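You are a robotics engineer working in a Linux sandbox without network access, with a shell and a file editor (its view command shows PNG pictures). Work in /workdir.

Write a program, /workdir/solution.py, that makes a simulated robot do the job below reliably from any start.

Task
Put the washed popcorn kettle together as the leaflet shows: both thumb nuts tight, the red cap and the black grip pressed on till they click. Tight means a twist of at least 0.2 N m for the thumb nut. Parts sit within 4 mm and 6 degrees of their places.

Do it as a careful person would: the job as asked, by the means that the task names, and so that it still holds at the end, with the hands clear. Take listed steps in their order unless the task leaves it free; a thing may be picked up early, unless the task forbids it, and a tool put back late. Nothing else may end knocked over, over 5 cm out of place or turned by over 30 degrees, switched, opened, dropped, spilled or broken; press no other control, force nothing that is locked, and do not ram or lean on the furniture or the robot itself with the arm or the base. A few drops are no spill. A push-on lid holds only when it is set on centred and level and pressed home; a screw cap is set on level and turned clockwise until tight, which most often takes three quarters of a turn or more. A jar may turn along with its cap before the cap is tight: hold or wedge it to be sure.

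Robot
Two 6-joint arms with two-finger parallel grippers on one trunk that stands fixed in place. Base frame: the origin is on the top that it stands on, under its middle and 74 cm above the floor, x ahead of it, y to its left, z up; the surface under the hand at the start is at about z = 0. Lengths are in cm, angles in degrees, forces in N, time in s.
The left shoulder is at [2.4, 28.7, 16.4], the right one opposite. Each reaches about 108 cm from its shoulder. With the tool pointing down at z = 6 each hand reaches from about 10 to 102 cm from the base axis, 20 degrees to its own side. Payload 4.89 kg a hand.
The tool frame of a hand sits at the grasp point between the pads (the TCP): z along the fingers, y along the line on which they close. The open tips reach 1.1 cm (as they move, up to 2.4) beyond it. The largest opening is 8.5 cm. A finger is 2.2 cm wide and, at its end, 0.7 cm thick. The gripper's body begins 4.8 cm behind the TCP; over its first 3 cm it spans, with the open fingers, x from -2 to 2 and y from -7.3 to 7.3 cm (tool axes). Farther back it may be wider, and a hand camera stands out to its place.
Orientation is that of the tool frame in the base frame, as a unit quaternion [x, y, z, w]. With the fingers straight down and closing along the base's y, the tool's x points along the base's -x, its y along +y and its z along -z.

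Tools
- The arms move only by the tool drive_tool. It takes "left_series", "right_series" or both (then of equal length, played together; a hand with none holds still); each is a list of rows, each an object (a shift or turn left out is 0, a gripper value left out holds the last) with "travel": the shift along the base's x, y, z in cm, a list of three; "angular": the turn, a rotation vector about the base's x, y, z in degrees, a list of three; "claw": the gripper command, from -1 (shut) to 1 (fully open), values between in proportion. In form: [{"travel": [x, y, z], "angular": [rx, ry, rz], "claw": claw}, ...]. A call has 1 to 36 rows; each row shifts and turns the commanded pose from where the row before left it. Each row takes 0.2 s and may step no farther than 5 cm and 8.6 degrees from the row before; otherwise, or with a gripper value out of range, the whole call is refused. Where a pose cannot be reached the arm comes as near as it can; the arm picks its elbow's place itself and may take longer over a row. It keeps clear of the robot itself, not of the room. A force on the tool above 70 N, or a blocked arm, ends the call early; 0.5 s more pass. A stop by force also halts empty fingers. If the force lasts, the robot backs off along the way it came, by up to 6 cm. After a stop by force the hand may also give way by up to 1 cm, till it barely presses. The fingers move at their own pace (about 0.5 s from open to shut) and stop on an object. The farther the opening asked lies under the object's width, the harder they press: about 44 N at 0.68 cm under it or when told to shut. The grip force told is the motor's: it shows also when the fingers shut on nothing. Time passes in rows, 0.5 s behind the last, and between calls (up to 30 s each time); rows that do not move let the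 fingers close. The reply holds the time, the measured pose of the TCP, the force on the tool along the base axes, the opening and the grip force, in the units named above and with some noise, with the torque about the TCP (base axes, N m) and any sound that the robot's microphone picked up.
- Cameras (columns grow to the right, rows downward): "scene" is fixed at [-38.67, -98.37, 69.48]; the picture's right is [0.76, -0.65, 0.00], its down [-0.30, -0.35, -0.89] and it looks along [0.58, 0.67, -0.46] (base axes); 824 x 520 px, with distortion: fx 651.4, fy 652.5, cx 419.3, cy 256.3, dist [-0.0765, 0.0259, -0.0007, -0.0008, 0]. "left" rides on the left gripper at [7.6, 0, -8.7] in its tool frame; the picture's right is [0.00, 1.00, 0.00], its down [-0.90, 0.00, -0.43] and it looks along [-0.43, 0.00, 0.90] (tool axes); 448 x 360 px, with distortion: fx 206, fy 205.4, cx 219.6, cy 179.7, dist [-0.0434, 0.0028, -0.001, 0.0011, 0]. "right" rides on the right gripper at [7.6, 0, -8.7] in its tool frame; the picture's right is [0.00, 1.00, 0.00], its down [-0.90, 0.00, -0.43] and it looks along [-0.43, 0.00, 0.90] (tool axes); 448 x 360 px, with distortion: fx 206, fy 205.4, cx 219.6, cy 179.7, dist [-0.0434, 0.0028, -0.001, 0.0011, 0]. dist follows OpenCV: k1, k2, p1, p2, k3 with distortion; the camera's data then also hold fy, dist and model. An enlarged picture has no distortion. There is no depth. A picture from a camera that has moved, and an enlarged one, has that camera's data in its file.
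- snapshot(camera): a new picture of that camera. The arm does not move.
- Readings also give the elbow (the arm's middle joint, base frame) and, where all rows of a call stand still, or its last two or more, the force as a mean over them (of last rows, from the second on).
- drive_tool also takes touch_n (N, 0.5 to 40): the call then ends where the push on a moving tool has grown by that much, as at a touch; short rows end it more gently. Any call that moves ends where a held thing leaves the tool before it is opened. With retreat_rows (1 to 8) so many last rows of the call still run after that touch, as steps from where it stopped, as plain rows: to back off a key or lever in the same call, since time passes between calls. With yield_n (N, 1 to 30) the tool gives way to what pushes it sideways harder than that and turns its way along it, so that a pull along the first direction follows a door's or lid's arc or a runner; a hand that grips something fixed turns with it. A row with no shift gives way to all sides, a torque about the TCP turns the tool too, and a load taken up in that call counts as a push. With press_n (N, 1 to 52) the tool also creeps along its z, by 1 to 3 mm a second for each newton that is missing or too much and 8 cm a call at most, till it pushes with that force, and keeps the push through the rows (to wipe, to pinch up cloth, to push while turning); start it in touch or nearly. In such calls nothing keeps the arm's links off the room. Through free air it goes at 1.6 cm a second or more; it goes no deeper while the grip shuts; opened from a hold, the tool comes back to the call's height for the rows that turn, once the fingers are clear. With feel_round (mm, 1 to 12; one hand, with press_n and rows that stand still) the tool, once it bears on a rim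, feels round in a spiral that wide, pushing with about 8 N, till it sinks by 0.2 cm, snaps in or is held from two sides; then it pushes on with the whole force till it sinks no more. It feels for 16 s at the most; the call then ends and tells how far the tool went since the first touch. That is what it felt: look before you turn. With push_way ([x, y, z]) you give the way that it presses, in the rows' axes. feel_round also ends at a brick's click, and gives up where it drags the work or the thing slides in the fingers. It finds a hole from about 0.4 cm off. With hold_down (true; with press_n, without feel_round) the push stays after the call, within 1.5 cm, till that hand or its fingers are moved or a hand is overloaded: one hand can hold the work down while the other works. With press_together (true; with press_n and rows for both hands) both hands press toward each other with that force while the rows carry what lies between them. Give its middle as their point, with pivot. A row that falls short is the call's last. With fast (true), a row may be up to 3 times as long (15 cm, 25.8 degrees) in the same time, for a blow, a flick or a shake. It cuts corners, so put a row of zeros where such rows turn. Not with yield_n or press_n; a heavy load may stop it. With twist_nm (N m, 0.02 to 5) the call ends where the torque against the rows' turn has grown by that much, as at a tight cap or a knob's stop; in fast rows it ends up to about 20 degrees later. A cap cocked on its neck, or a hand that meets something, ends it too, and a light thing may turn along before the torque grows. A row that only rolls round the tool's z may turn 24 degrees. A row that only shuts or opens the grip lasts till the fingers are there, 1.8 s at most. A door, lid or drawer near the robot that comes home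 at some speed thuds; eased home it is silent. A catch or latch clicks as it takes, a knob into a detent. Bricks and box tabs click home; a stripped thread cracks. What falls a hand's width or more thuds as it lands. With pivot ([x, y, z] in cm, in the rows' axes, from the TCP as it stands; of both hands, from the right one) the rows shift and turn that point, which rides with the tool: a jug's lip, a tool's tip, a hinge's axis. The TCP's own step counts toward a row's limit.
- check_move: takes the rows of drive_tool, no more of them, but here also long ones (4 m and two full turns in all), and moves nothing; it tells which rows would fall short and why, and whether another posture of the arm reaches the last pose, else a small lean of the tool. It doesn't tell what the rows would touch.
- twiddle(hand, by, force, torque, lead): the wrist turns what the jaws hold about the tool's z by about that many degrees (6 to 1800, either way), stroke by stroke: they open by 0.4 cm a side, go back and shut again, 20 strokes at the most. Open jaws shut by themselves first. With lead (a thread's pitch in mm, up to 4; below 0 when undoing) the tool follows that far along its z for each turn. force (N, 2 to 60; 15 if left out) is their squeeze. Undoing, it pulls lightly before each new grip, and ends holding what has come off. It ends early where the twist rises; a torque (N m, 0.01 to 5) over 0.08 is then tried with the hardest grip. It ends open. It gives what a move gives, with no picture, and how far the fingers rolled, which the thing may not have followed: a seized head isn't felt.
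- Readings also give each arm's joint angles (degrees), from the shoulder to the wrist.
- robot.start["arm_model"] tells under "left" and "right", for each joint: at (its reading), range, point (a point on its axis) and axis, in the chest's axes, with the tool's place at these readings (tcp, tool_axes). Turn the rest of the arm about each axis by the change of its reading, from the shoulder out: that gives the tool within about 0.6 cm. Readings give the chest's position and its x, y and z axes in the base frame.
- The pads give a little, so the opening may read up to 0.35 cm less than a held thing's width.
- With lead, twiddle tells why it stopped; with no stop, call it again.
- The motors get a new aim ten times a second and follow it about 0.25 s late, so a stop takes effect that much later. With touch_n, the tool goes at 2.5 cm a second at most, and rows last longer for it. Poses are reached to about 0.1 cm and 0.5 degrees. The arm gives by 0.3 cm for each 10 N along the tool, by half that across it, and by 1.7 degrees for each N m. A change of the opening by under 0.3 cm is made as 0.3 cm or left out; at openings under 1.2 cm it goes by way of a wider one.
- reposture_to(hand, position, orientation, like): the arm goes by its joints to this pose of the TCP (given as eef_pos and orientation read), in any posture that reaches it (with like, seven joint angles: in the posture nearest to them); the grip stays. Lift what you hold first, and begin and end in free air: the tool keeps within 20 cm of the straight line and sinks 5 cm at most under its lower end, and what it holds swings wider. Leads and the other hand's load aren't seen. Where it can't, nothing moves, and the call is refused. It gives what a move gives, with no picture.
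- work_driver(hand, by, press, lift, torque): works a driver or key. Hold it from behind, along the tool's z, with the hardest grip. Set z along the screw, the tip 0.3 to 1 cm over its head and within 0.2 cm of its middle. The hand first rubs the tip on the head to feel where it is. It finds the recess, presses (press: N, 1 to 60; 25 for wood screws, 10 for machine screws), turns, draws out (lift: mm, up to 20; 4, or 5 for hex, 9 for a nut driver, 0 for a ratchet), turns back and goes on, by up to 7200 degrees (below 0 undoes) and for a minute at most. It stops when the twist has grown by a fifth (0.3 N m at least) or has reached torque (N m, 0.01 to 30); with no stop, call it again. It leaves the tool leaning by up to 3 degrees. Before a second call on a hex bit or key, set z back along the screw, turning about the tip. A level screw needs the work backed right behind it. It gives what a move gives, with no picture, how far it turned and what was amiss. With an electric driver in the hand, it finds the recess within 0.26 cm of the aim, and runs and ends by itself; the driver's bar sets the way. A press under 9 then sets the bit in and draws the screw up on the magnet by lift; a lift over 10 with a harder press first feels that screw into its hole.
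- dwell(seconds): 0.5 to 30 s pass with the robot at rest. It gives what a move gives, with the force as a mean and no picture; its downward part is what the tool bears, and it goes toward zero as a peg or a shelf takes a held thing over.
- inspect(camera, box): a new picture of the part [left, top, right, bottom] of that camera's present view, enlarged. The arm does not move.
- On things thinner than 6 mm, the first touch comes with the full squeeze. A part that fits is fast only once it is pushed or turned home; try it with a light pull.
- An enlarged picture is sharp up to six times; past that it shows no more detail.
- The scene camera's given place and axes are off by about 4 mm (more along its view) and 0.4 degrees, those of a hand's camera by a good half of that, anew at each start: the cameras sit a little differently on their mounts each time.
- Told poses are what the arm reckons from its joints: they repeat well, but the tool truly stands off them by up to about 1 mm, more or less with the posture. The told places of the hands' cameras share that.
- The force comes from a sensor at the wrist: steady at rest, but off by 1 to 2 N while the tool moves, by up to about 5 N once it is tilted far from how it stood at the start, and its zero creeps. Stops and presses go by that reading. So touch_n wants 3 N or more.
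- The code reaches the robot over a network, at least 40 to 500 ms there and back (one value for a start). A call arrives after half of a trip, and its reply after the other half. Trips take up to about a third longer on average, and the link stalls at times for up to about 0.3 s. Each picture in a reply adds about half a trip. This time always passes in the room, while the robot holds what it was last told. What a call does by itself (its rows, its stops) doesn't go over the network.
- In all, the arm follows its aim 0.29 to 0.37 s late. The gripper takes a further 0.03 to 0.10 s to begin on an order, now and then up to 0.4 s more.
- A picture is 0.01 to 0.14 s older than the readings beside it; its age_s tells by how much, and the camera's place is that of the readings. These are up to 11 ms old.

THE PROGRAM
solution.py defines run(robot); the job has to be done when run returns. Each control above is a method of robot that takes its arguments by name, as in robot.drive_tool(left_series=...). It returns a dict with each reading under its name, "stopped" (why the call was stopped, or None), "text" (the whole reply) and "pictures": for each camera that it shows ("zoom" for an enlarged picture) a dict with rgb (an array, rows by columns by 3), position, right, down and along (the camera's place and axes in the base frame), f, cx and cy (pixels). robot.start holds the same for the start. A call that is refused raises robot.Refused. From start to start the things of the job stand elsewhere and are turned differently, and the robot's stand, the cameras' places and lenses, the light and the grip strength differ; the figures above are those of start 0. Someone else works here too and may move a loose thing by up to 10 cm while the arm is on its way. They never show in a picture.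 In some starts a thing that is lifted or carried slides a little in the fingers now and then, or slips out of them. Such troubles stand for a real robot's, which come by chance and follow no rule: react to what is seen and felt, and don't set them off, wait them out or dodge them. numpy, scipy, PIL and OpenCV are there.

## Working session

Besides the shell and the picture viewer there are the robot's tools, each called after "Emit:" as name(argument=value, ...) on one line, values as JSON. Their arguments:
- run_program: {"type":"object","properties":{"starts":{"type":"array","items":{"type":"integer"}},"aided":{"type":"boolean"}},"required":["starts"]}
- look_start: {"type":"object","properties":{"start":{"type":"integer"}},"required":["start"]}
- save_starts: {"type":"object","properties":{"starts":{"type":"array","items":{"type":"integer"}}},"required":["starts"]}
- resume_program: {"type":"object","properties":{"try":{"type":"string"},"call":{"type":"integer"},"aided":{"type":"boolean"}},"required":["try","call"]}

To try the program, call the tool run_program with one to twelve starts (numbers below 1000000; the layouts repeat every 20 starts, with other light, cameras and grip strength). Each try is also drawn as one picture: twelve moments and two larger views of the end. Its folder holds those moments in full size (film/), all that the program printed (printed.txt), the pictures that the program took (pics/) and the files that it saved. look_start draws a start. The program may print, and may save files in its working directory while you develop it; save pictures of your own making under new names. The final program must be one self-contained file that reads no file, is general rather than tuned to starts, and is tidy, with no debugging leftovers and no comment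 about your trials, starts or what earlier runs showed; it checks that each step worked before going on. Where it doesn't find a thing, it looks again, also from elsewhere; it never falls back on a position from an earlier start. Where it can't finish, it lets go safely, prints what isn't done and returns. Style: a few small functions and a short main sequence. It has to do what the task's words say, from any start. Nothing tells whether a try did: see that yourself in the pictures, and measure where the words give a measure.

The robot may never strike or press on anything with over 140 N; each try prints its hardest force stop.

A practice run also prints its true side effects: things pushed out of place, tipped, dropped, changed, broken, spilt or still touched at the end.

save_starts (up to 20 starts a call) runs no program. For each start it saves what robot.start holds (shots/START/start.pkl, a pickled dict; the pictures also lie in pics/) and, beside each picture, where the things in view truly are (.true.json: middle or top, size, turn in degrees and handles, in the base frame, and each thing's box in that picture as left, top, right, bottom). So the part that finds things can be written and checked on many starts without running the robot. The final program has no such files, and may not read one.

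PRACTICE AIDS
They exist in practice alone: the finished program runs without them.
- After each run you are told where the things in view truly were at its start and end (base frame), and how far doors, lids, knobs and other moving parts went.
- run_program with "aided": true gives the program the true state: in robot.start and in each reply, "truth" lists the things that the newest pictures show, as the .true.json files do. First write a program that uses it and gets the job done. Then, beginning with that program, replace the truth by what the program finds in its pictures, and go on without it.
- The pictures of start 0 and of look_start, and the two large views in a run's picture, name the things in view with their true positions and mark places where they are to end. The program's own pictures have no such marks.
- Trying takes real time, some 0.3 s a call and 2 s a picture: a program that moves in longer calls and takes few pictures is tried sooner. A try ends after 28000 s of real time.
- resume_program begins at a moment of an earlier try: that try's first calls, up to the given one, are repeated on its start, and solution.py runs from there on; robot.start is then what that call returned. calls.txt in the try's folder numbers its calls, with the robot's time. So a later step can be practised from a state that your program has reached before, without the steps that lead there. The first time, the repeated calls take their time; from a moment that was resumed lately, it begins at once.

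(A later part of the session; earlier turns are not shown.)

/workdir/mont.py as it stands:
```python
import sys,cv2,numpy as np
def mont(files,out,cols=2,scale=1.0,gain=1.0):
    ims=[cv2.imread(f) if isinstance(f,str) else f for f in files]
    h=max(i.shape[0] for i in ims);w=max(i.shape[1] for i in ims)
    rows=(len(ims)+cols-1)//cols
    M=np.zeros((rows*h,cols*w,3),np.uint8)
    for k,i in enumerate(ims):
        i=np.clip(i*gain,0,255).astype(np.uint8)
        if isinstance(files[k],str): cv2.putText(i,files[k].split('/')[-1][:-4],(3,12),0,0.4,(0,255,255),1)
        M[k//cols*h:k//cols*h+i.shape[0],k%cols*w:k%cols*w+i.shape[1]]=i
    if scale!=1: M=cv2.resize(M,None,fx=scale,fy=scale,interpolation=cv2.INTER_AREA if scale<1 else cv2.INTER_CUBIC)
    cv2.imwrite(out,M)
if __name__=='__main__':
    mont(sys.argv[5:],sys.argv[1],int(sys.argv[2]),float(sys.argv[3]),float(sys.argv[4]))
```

Emit:
run_program(starts=[60,61,62], aided=true)

```text
start 60: the program ran to its end; ended at 127 s after 100 calls; force stops 0; side effects: none; picture: runs/023_start60/film.png
truly, at the start (base frame, cm): inner pot middle [54.0, 12.7, 4.1], turned -177.0 degrees; stirrer middle [29.0, -25.0, 6.3], turned -65.0 degrees; crossbar middle [46.3, -32.7, 1.7], turned -91.0 degrees; spacer middle [34.2, -45.7, 0.8], turned 179.0 degrees; half lid middle [21.1, 32.3, 1.5], turned -81.0 degrees; spacer middle [17.4, -18.5, 0.8], turned 4.0 degrees; half lid middle [36.2, 25.0, 1.5], turned -83.0 degrees; shaft bush middle [36.5, -39.2, 0.7], turned 169.0 degrees; drive gear middle [35.5, 45.9, 0.8], turned 143.0 degrees; thumb nut middle [26.9, -37.7, 0.8], turned -99.0 degrees; shaft cap middle [28.6, -46.0, 0.9], turned 119.0 degrees; handle grip middle [15.3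, 5.6, 1.3], turned 49.0 degrees; kettle leaflet middle [62.4, -26.1, 13.3], turned -92.0 degrees; wooden rest middle [46.3, -32.7, 0.7], turned -91.0 degrees; kettle shell middle [32.2, -2.0, 6.2], turned -90.0 degrees; lungo pod carton middle [85.5, -35.0, 5.0], turned 88.0 degrees
truly, at the end (base frame, cm): inner pot middle [54.0, 12.7, 4.1], turned -177.0 degrees; stirrer middle [29.0, -25.0, 6.3], turned -65.0 degrees; crossbar middle [46.3, -32.7, 1.7], turned -91.0 degrees; spacer middle [34.2, -45.7, 0.8], turned 179.0 degrees; half lid middle [21.1, 32.3, 1.5], turned -81.0 degrees; spacer middle [17.4, -18.5, 0.8], turned 4.0 degrees; half lid middle [36.2, 25.0, 1.5], turned -83.0 degrees; shaft bush middle [36.5, -39.2, 0.7], turned 169.0 degrees; drive gear middle [35.5, 45.9, 0.8], turned 143.0 degrees; thumb nut middle [26.9, -37.7, 0.8], turned -99.0 degrees; thumb nut middle [9.9, -32.0, 0.8], turned -21.0 degrees; shaft cap middle [28.6, -46.0, 0.9], turned 119.0 degrees; handle grip middle [15.3, 5.6, 1.3], turned 49.0 degrees; kettle leaflet middle [62.4, -26.1, 13.3], turned -92.0 degrees; wooden rest middle [46.3, -32.7, 0.7], turned -91.0 degrees; kettle shell middle [32.2, -2.0, 6.2], turned -90.0 degrees
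  see l drive gear 0.96 at [35.59 45.58  0.  ] yaw -36.6 d [0.09 0.08] -36.6 true-c [-0.1  0.3  0. ] yaw 143.0 tilt 0
 56   67    see l leaflet 0.43 at [27.3  67.17  0.  ] yaw 89.9 d [ 1.1  -0.31] -0.1 
 57   67    see l leaflet 0.34 at [ 2.76 67.15  0.  ] yaw 90.1 d [-0.34 -0.33] 0.1 
 62   72    see l leaflet 0.53 at [13.59 67.11  0.  ] yaw 90.2 d [-0.71 -0.37] 0.2 
 67   79    see l leaflet 0.43 at [48.88 67.02  0.  ] yaw 89.9 d [ 0.98 -0.46] -0.1 
 68   79    see l leaflet 0.38 at [25.38 67.04  0.  ] yaw 89.9 d [-0.12 -0.44] -0.1 
 73   85    see l leaflet 0.35 at [-5.46  5.21  0.  ] yaw 86.5 d [-0.47  0.75] 1.5 
 78   99   travel r [36. -8. 26.] lean 49 12s
 80   99    see r leaflet 0.59 at [ 20.82 -71.1    0.  ] yaw -90.1 d [-1.18 -0.02] -0.1 true-c [41.6 41.5  0.1] yaw -92.0 tilt 0
 81   99    see r leaflet 0.45 at [  1.05 -70.73   0.  ] yaw -92.6 d [1.45 0.35] -2.6 
 82   99    see r inner pot 0.07 at [-6.86 13.77  0.  ] yaw -0.0 d [-0.86 -1.11] -0.0 
 87  108    see r leaflet 0.58 at [ 15.27 -71.45   0.  ] yaw -89.9 d [-1.13  0.33] 0.1 true-c [47.1 41.9  0.1] yaw -92.0 tilt 0
 88  108    see r leaflet 0.23 at [ -4.81 -71.44   0.  ] yaw -90.1 d [1.19 0.34] -0.1 
 93  115    see r leaflet 0.36 at [ 15.2  -71.86   0.  ] yaw -90.2 d [0.2  0.62] -0.2 
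 94  115    see r leaflet 0.39 at [5.17 7.68 0.  ] yaw -154.4 d [-0.38  1.16] 0.6 
 99  125    see r leaflet 0.54 at [ 62.42 -25.59   0.  ] yaw -2.4 d [-0.14 -1.09] 2.6 true-c [ 3.5 -0.7  0.1] yaw -92.0 tilt 0
100  125    see r leaflet 0.62 at [ 65.43 -46.22   0.  ] yaw 48.3 d [-0.11 -0.19] -1.7 true-c [-0.7 22.7  0.1] yaw -92.0 tilt 0
100  125   ! find Trouble not found: leaflet, inner pot
TROUBLE not found: leaflet, inner pot
wall 62.0 bias [0. 0. 0. 0. 0. 0.]
shell [35.05 -2.09  0.    0.    0.   -0.01]
leaflet None
inner pot None
crossbar [ 46.27 -32.66   1.4    0.     0.    -0.83]
half lid [  41.1    25.45    0.     -0.     -0.   -172.63]
half lid [  26.11   32.86    0.     -0.     -0.   -171.4 ]
stirrer [ 29.08 -25.02   0.     0.     0.    25.02]
black grip [ 17.74   8.18   1.08  37.32 -80.47  39.74]
drive gear [ 35.59  45.58   0.     0.     0.   -36.61]
thumb nut [  26.93  -37.87    1.5    -0.   -180.     -0.  ]
thumb nut [   9.74  -32.08    1.5    -0.   -180.     -0.  ]
red cap [ 28.73 -45.9    0.     0.     0.     0.  ]
shaft bush [ 36.58 -39.04   0.     0.     0.     0.  ]
spacer [ 17.55 -18.51   0.     0.     0.     0.  ]
spacer [ 34.3 -45.5   0.    0.    0.    0. ]
100  125 END real 135 cpu 13

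start 61: the program ran to its end; ended at 68 s after 66 calls; force stops 0; side effects: none; picture: runs/023_start61/film.png
truly, at the start (base frame, cm): inner pot middle [54.5, 17.1, 4.1], turned -172.0 degrees; stirrer middle [29.0, -30.0, 6.3], turned -65.0 degrees; crossbar middle [46.2, -32.3, 1.7], turned -111.0 degrees; spacer middle [10.9, -18.2, 0.8], turned 79.0 degrees; half lid middle [4.4, 16.9, 1.5], turned 112.0 degrees; spacer middle [14.5, -22.3, 0.8], turned 140.0 degrees; half lid middle [21.2, 15.7, 1.5], turned -49.0 degrees; shaft bush middle [38.5, -47.0, 0.7], turned -174.0 degrees; drive gear middle [40.3, 43.0, 0.8], turned 79.0 degrees; thumb nut middle [45.7, -54.6, 0.8], turned -97.0 degrees; thumb nut middle [4.4, -30.3, 0.8], turned 173.0 degrees; shaft cap middle [20.2, -44.7, 0.9], turned -143.0 degrees; handle grip middle [25.5, 36.6, 1.3], turned -111.0 degrees; kettle shell middle [32.2, -7.0, 6.2], turned -90.0 degrees; pod stand leaflet middle [88.6, 22.0, 13.3], turned 90.0 degrees
truly, at the end (base frame, cm): inner pot middle [54.5, 17.1, 4.1], turned -172.0 degrees; stirrer middle [29.0, -30.0, 6.3], turned -65.0 degrees; crossbar middle [46.2, -32.3, 1.7], turned -111.0 degrees; spacer middle [10.9, -18.2, 0.8], turned 79.0 degrees; half lid middle [4.4, 16.9, 1.5], turned 112.0 degrees; spacer middle [14.5, -22.3, 0.8], turned 140.0 degrees; half lid middle [21.2, 15.7, 1.5], turned -49.0 degrees; shaft bush middle [38.5, -47.0, 0.7], turned -174.0 degrees; drive gear middle [40.3, 43.0, 0.8], turned 79.0 degrees; thumb nut middle [45.7, -54.6, 0.8], turned -97.0 degrees; thumb nut middle [4.4, -30.3, 0.8], turned 173.0 degrees; shaft cap middle [20.2, -44.7, 0.9], turned -143.0 degrees; handle grip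 middle [25.5, 36.6, 1.3], turned -111.0 degrees; kettle shell middle [32.2, -7.0, 6.2], turned -90.0 degrees; pod stand leaflet middle [88.6, 22.0, 13.3], turned 90.0 degrees

 34   31    see r leaflet 0.77 at [ 63.96 -33.99   0.  ] yaw -0.4 d [-0.02 -0.69] -0.4 true-c [ 3.4 -0.   0.1] yaw -90.0 tilt 0
 35   31    see r black grip 0.19 at [ 10.83 -35.2    1.08] yaw 108.6 d [0.81 1.38] -6.5 
 35   31    see r black grip 0.17 at [ 14.38 -41.71   1.08] yaw -51.5 d [1.39 1.2 ] 13.4 
 36   31    see r black grip 0.19 at [ 10.71 -48.56   1.08] yaw -109.2 d [ 0.97 -1.29] 11.1 
 36   31    see r black grip 0.16 at [ 14.39 -41.74   1.08] yaw 52.5 d [ 1.13 -0.51] -7.2 
 37   31    see r drive gear 0.13 at [  9.74 -38.08   0.  ] yaw 76.9 d [-0.76  0.92] 8.1 
 42   39    see r black grip 0.26 at [ -6.53 -19.4    1.08] yaw 101.0 d [0.45 0.44] -14.1 
 42   39    see r black grip 0.19 at [ -3.73 -24.64   1.08] yaw -54.2 d [0.28 1.52] 10.8 
 43   39    see r black grip 0.26 at [-10.52  13.26   1.08] yaw 170.8 d [-1.03  1.65] -11.4 
 43   39    see r black grip 0.31 at [-3.29 13.22  1.08] yaw 9.4 d [-0.78  1.33] 7.2 
 44   39    see r drive gear 0.09 at [-4.77 12.77  0.  ] yaw -30.5 d [1.23 1.27] -30.5 
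 45   39    see r drive gear 0.16 at [ -5.12 -23.58   0.  ] yaw 59.3 d [ 0.88 -0.08] 4.2 
 52   52    see l black grip 0.85 at [24.26 33.08  1.08] yaw -110.6 d [-0.01 -0.15] 0.0 true-c [ 0.   0.3 -0. ] yaw -111.0 tilt 87
 52   52    see l black grip 0.47 at [26.77 39.49  1.08] yaw 72.2 d [ 0.04 -0.28] 2.9 
 53   52    see l drive gear 0.96 at [40.34 42.76  0.  ] yaw -11.0 d [0.09 0.01] -11.0 true-c [-0.   0.2  0. ] yaw 79.0 tilt 0
 66   67    see l inner pot 1.00 at [54.5  16.94  0.  ] yaw 0.1 d [0.02 0.14] 0.1 true-c [0.  0.2 0. ] yaw -172.0 tilt 0
wall 73.0 bias [ 0.  0.  0.  0.  0. -0.]
shell [35.21 -6.89  0.    0.    0.   -0.24]
leaflet [ 63.96 -33.99   0.     0.     0.    -0.37]
inner pot [54.5  16.94  0.    0.    0.    0.07]
crossbar [ 46.4  -32.29   1.4    0.     0.   158.68]
half lid [-0.1  15.43  0.    0.    0.   21.86]
half lid [  25.14   19.23    0.     -0.     -0.   -138.92]
stirrer [ 29.11 -30.     0.     0.     0.    24.87]
black grip [ 24.26  33.08   1.08 -81.03 -56.07 -86.29]
drive gear [ 40.34  42.76   0.     0.     0.   -11.03]
thumb nut [  45.88  -55.12    1.5    -0.01 -180.     -0.  ]
thumb nut [  4.44 -30.19   0.     0.     0.    -0.  ]
red cap [ 20.25 -44.75   0.     0.     0.    -0.  ]
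shaft bush [ 38.68 -47.05   0.     0.     0.     0.  ]
spacer [ 14.55 -22.15   0.     0.     0.     0.  ]
spacer [ 10.93 -18.09   0.     0.     0.     0.  ]
wooden rest [ 46.4  -32.29   0.     0.     0.   158.68]
 66   67 END real 81 cpu 11

start 62: the program ran to its end; ended at 87 s after 95 calls; force stops 0; side effects: none; picture: runs/023_start62/film.png
truly, at the start (base frame, cm): inner pot middle [53.8, 26.6, 4.1], turned 84.0 degrees; stirrer middle [24.5, -26.9, 6.3], turned -11.0 degrees; crossbar middle [44.9, -22.3, 1.7], turned -85.0 degrees; spacer middle [4.2, -26.2, 0.8], turned 118.0 degrees; half lid middle [33.6, 24.7, 1.5], turned 99.0 degrees; spacer middle [37.3, -26.2, 0.8], turned -18.0 degrees; half lid middle [43.1, 43.2, 1.5], turned 164.0 degrees; shaft bush middle [22.7, -46.8, 0.7], turned 66.0 degrees; thumb nut middle [28.3, -40.5, 0.8], turned -166.0 degrees; shaft cap middle [33.8, -42.3, 0.9], turned 128.0 degrees; handle grip middle [11.0, 12.7, 1.3], turned 116.0 degrees; kettle leaflet middle [63.3, -30.0, 13.3], turned -92.0 degrees; wooden rest middle [44.9, -22.3, 0.7], turned -85.0 degrees; pod stand leaflet middle [88.6, 32.0, 13.3], turned 90.0 degrees; lungo pod carton middle [85.5, -30.0, 5.0], turned 88.0 degrees; decaf pod carton middle [85.5, -19.0, 5.0], turned 95.0 degrees
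truly, at the end (base frame, cm): inner pot middle [53.8, 26.6, 4.1], turned 84.0 degrees; stirrer middle [24.5, -26.9, 6.3], turned -11.0 degrees; crossbar middle [44.9, -22.3, 1.7], turned -85.0 degrees; spacer middle [4.2, -26.2, 0.8], turned 118.0 degrees; half lid middle [33.6, 24.7, 1.5], turned 99.0 degrees; spacer middle [37.3, -26.2, 0.8], turned -18.0 degrees; half lid middle [43.1, 43.2, 1.5], turned 164.0 degrees; shaft bush middle [22.7, -46.8, 0.7], turned 66.0 degrees; drive gear middle [22.6, 48.4, 0.8], turned 87.0 degrees; thumb nut middle [28.3, -40.5, 0.8], turned -166.0 degrees; thumb nut middle [33.2, -11.9, 0.8], turned -82.0 degrees; shaft cap middle [33.8, -42.3, 0.9], turned 128.0 degrees; handle grip middle [11.0, 12.7, 1.3], turned 116.0 degrees; kettle shell middle [32.2, 3.0, 6.2], turned -90.0 degrees; wooden rest middle [44.9, -22.3, 0.7], turned -85.0 degrees; kettle leaflet middle [63.3, -30.0, 13.3], turned -92.0 degrees
ear 0.14 at [ -5.92 -22.85   0.  ] yaw -28.5 d [0.08 0.65] -28.5 
 54   40    see r drive gear 0.09 at [-4.84 11.61  0.  ] yaw -38.7 d [1.16 1.36] -38.7 
 61   53    see l leaflet 0.09 at [16.99 56.55  0.  ] yaw -78.3 d [ 0.59 -1.17] 11.7 
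 62   53    see l leaflet 0.06 at [-7.63 56.56  0.  ] yaw -102.1 d [-1.63 -1.16] -12.1 
 63   53    see l half lid 0.87 at [41.63 38.43  0.  ] yaw 74.2 d [0.17 0.21] -6.0 true-c [ 0.9  0.9 -0.3] yaw 164.0 tilt 0
 64   53    see l black grip 0.75 at [ 9.26 15.85  1.08] yaw 116.1 d [-0.01 -0.06] 1.0 true-c [ 0.2 -0.  -0. ] yaw 116.0 tilt 87
 64   53    see l black grip 0.38 at [11.7   9.43  1.08] yaw -74.4 d [-0.54 -0.16] -9.4 
 65   53    see l drive gear 0.97 at [22.46 48.44  0.  ] yaw -3.2 d [0.21 0.19] -30.8 true-c [ 0.1 -0.   0. ] yaw 87.0 tilt 0
 70   60    see l leaflet 0.23 at [30.86 56.42  0.  ] yaw -79.6 d [-0.24 -1.3 ] 10.4 
 71   60    see l leaflet 0.28 at [ 9.08 56.93  0.  ] yaw -102.6 d [ 0.38 -0.79] -12.6 
 72   60    see l inner pot 0.99 at [53.59 26.62  0.  ] yaw 0.0 d [ 0.07 -0.1 ] 0.0 true-c [ 0.2 -0.   0. ] yaw 84.0 tilt 0
 77   64    see l leaflet 0.26 at [16.56 56.52  0.  ] yaw -77.6 d [-0.54 -1.2 ] 12.4 
 78   64    see l leaflet 0.17 at [-7.24 56.42  0.  ] yaw -101.4 d [-1.94 -1.3 ] -11.4 
 83   69    see l leaflet 0.03 at [29.2 56.8  0. ] yaw -90.2 d [-1.2  -0.92] -0.2 
 84   69    see l leaflet 0.03 at [53.97 56.76  0.  ] yaw -90.5 d [ 1.17 -0.96] -0.5 
 93   86   travel r [36. -8. 26.] lean 49 11s
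 95   86    see r leaflet 0.76 at [ 22.52 -65.46   0.  ] yaw -90.3 d [1.22 0.02] -0.3 true-c [40.8 32.   0.1] yaw -92.0 tilt 0
wall 67.5 bias [0. 0. 0. 0. 0. 0.]
shell [35.27  2.7   0.    0.    0.    0.14]
leaflet [ 22.52 -65.46   0.    -0.    -0.   -90.27]
inner pot [53.59 26.62  0.    0.    0.    0.05]
crossbar [ 45.09 -22.34   1.4    0.     0.     5.04]
half lid [29.04 23.4   0.    0.    0.    9.34]
half lid [41.63 38.43  0.    0.    0.   74.22]
stirrer [ 25.03 -26.8    0.     0.     0.    79.79]
black grip [  9.26  15.85   1.08  84.75 -52.86  90.25]
drive gear [22.46 48.44  0.    0.    0.   -3.24]
thumb nut [ 28.8  -40.11   0.     0.     0.     0.01]
thumb nut [  33.56  -11.98    1.5     0.   -180.      0.  ]
red cap [ 34.2  -41.96   0.     0.     0.     0.01]
shaft bush [ 23.37 -46.29   0.     0.     0.     0.01]
spacer [ 37.65 -26.04   0.     0.     0.     0.01]
spacer [  5.19 -26.12   0.     0.     0.     0.01]
wooden rest [ 45.09 -22.34   0.     0.     0.     5.04]
 95   86 END real 112 cpu 16
```

```bash
cd /workdir && ls runs/023_start60/pics/*.png | head -60 | xargs -n1 basename | tr '\n' ' '; grep -h "leaflet\|pot\|edge\|nut" runs/023_start6[02]/printed.txt | cut -c1-150 | head -70; python3 mont.py /tmp/m.png 4 1 1.2 runs/023_start60/pics/0[0-2]*_{left,right}.png runs/023_start61/pics/00[1-9]*_left.png runs/023_start62/pics/0[0-2]*_{left,right}.png
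```

```text
000_left.png 000_right.png 000_scene.png 008_left.png 014_right.png 015_zoom.png 016_zoom.png 017_zoom.png 018_zoom.png 019_zoom.png 020_zoom.png 022_zoom.png 023_zoom.png 024_zoom.png 025_zoom.png 026_zoom.png 027_zoom.png 029_zoom.png 030_zoom.png 031_zoom.png 032_zoom.png 037_right.png 038_zoom.png 039_zoom.png 040_zoom.png 046_right.png 047_zoom.png 048_zoom.png 049_zoom.png 050_zoom.png 058_left.png 059_zoom.png 060_zoom.png 062_zoom.png 067_left.png 068_zoom.png 069_zoom.png 074_left.png 075_zoom.png 080_left.png 081_zoom.png 082_zoom.png 087_left.png 088_zoom.png 096_right.png 097_zoom.png 098_zoom.png 099_zoom.png 104_right.png 105_zoom.png 106_zoom.png 111_right.png 112_zoom.png 113_zoom.png 118_right.png 119_zoom.png 120_zoom.png   7   11 edge 57.5
 13   19    see r leaflet 0.37 at [ 17.24 -71.22   0.  ] yaw -89.8 d [0.14 0.55] 0.2 
 14   19    see r leaflet 0.14 at [ -4.81 -71.34   0.  ] yaw -89.6 d [1.19 0.44] 0.4 
 22   19    see r thumb nut 0.97 at [ 27.08 -37.59   0.  ] yaw 0.0 d [0.09 0.15] 0.0 true-c [-0.2 -0.1  0.1] yaw -99.0 tilt 0
 22   19    see r thumb nut 0.52 at [ 27.57 -36.79   1.3 ] yaw 58.3 d [-0.18  0.96] 58.3 true-c [-0.3 -0.3 -0.5] yaw -99.0 tilt 0
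 22   19    see r thumb nut 0.98 at [ 26.93 -37.87   1.5 ] yaw 180.0 d [-0.07 -0.13] -0.0 true-c [-0.   0.2  0. ] yaw -99.0 tilt 0
 23   19    see r thumb nut 0.98 at [ 10.12 -31.87   0.  ] yaw 0.0 d [0.12 0.12] 0.0 true-c [-0.2 -0.1  0.1] yaw -21.0 tilt 0
 23   19    see r thumb nut 0.51 at [ 11.13 -31.45   1.3 ] yaw 21.8 d [0.38 0.55] 21.8 true-c [-0.5 -0.3 -0.5] yaw -21.0 tilt 0
 23   19    see r thumb nut 0.98 at [  9.74 -32.08   1.5 ] yaw 180.0 d [-0.26 -0.08] -0.0 true-c [0.2 0.1 0.1] yaw -21.0 tilt 0
 32   38    see r leaflet 0.53 at [ 63.16 -25.08   0.  ] yaw -6.3 d [ 0.59 -1.27] -1.3 true-c [ 2.7 -1.4  0.1] yaw -92.0 tilt 0
 33   38    see r leaflet 0.43 at [ 40.06 -71.43   0.  ] yaw -89.9 d [1.26 0.34] 0.1 
 39   45    see r leaflet 0.46 at [ -4.65 -71.24   0.  ] yaw -89.7 d [1.35 0.54] 0.3 
 40   45    see r leaflet 0.47 at [ 15.18 -71.16   0.  ] yaw -89.8 d [-1.22  0.62] 0.2 
 49   60    see l leaflet 0.47 at [34.45 67.01  0.  ] yaw 89.9 d [ 1.25 -0.47] -0.1 
 50   60    see l leaflet 0.38 at [12.03 67.02  0.  ] yaw 90.0 d [ 1.23 -0.46] -0.0 
 56   67    see l leaflet 0.43 at [27.3  67.17  0.  ] yaw 89.9 d [ 1.1  -0.31] -0.1 
 57   67    see l leaflet 0.34 at [ 2.76 67.15  0.  ] yaw 90.1 d [-0.34 -0.33] 0.1 
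 62   72    see l leaflet 0.53 at [13.59 67.11  0.  ] yaw 90.2 d [-0.71 -0.37] 0.2 
 67   79    see l leaflet 0.43 at [48.88 67.02  0.  ] yaw 89.9 d [ 0.98 -0.46] -0.1 
 68   79    see l leaflet 0.38 at [25.38 67.04  0.  ] yaw 89.9 d [-0.12 -0.44] -0.1 
 73   85    see l leaflet 0.35 at [-5.46  5.21  0.  ] yaw 86.5 d [-0.47  0.75] 1.5 
 80   99    see r leaflet 0.59 at [ 20.82 -71.1    0.  ] yaw -90.1 d [-1.18 -0.02] -0.1 true-c [41.6 41.5  0.1] yaw -92.0 tilt 0
 81   99    see r leaflet 0.45 at [  1.05 -70.73   0.  ] yaw -92.6 d [1.45 0.35] -2.6 
 82   99    see r inner pot 0.07 at [-6.86 13.77  0.  ] yaw -0.0 d [-0.86 -1.11] -0.0 
 87  108    see r leaflet 0.58 at [ 15.27 -71.45   0.  ] yaw -89.9 d [-1.13  0.33] 0.1 true-c [47.1 41.9  0.1] yaw -92.0 tilt 0
 88  108    see r leaflet 0.23 at [ -4.81 -71.44   0.  ] yaw -90.1 d [1.19 0.34] -0.1 
 93  115    see r leaflet 0.36 at [ 15.2  -71.86   0.  ] yaw -90.2 d [0.2  0.62] -0.2 
 94  115    see r leaflet 0.39 at [5.17 7.68 0.  ] yaw -154.4 d [-0.38  1.16] 0.6 
 99  125    see r leaflet 0.54 at [ 62.42 -25.59   0.  ] yaw -2.4 d [-0.14 -1.09] 2.6 true-c [ 3.5 -0.7  0.1] yaw -92.0 tilt 0
100  125    see r leaflet 0.62 at [ 65.43 -46.22   0.  ] yaw 48.3 d [-0.11 -0.19] -1.7 true-c [-0.7 22.7  0.1] yaw -92.0 tilt 0
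100  125   ! find Trouble not found: leaflet, inner pot
TROUBLE not found: leaflet, inner pot
leaflet None
inner pot None
thumb nut [  26.93  -37.87    1.5    -0.   -180.     -0.  ]
thumb nut [   9.74  -32.08    1.5    -0.   -180.     -0.  ]
  7   10 edge 63.0
 13   18    see r leaflet 0.50 at [ 34.32 -65.82   0.  ] yaw -90.2 d [0.42 0.36] -0.2 
 14   18    see r leaflet 0.09 at [-5.69 44.12  0.  ] yaw 87.3 d [0.31 0.44] -2.7 
 24   18    see r thumb nut 0.97 at [ 28.8  -40.11   0.  ] yaw 0.0 d [0.3  0.13] 0.0 true-c [-0.5 -0.4  0.1] yaw -166.0 tilt 0
 24   18    see r thumb nut 0.63 at [ 29.2  -39.23   1.3 ] yaw 64.9 d [-0.05  1.01] 64.9 true-c [-0.6 -0.6 -0.5] yaw -166.0 tilt 0
 24   18    see r thumb nut 0.95 at [ 28.67 -40.43   1.5 ] yaw -180.0 d [ 0.16 -0.18] 0.0 true-c [-0.4 -0.1  0. ] yaw -166.0 tilt 0
 25   18    see r thumb nut 0.33 at [ 23.32 -46.16   0.  ] yaw -0.0 d [0.07 0.08] -0.0 
 25   18    see r thumb nut 0.24 at [ 22.89 -46.03   1.3 ] yaw 161.4 d [-1.11  0.21] 161.4 
 25   18    see r thumb nut 0.36 at [ 23.32 -46.15   1.5 ] yaw 180.0 d [0.07 0.1 ] -0.0 
 26   18    see r thumb nut 0.68 at [ 33.61 -12.04   0.  ] yaw 0.0 d [0.61 0.21] 0.0 true-c [-0.4  0.1  0.1] yaw -82.0 tilt 0
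 26   18    see r thumb nut 0.35 at [ 33.33 -12.1    1.3 ] yaw 171.8 d [-0.42  0.15] 171.8 
 26   18    see r thumb nut 0.72 at [ 33.56 -11.98   1.5 ] yaw -180.0 d [0.55 0.26] 0.0 true-c [-0.4  0.1  0. ] yaw -82.0 tilt 0
 35   31    see r leaflet 0.59 at [ 63.49 -29.78   0.  ] yaw -2.5 d [ 0.23 -1.08] 2.5 true-c [ 3.3 -0.4  0.1] yaw -92.0 tilt 0
 36   31    see r leaflet 0.41 at [ 45.91 -66.47   0.  ] yaw -90.1 d [-0.59  0.41] -0.1 
 47   40    see r leaflet 0.36 at [ -0.54 -66.04   0.  ] yaw -89.5 d [1.26 0.14] 0.5 
 48   40    see r leaflet 0.48 at [ 21.88 -65.95   0.  ] yaw -90.0 d [1.28 0.22] -0.0 
 61   53    see l leaflet 0.09 at [16.99 56.55  0.  ] yaw -78.3 d [ 0.59 -1.17] 11.7 
 62   53    see l leaflet 0.06 at [-7.63 56.56  0.  ] yaw -102.1 d [-1.63 -1.16] -12.1 
 70   60    see l leaflet 0.23 at [30.86 56.42  0.  ] yaw -79.6 d [-0.24 -1.3 ] 10.4 
 71   60    see l leaflet 0.28 at [ 9.08 56.93  0.  ] yaw -102.6 d [ 0.38 -0.79] -12.6 
 72   60    see l inner pot 0.99 at [53.59 26.62  0.  ] yaw 0.0 d [ 0.07 -0.1 ] 0.0 true-c [ 0.2 -0.   0. ] yaw 84.0 tilt 0
 77   64    see l leaflet 0.26 at [16.56 56.52  0.  ] yaw -77.6 d [-0.54 -1.2 ] 12.4 
 78   64    see l leaflet 0.17 at [-7.24 56.42  0.  ] yaw -101.4 d [-1.94 -1.3 ] -11.4 
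 83   69    see l leaflet 0.03 at [29.2 56.8  0. ] yaw -90.2 d [-1.2  -0.92] -0.2 
 84   69    see l leaflet 0.03 at [53.97 56.76  0.  ] yaw -90.5 d [ 1.17 -0.96] -0.5 
 95   86    see r leaflet 0.76 at [ 22.52 -65.46   0.  ] yaw -90.3 d [1.22 0.02] -0.3 true-c [40.8 32.   0.1] yaw -92.0 tilt 0
leaflet [ 22.52 -65.46   0.    -0.    -0.   -90.27]
inner pot [53.59 26.62  0.    0.    0.    0.05]
thumb nut [ 28.8  -40.11   0.     0.     0.     0.01]
thumb nut [  33.56  -11.98    1.5     0.   -180.      0.  ]
```

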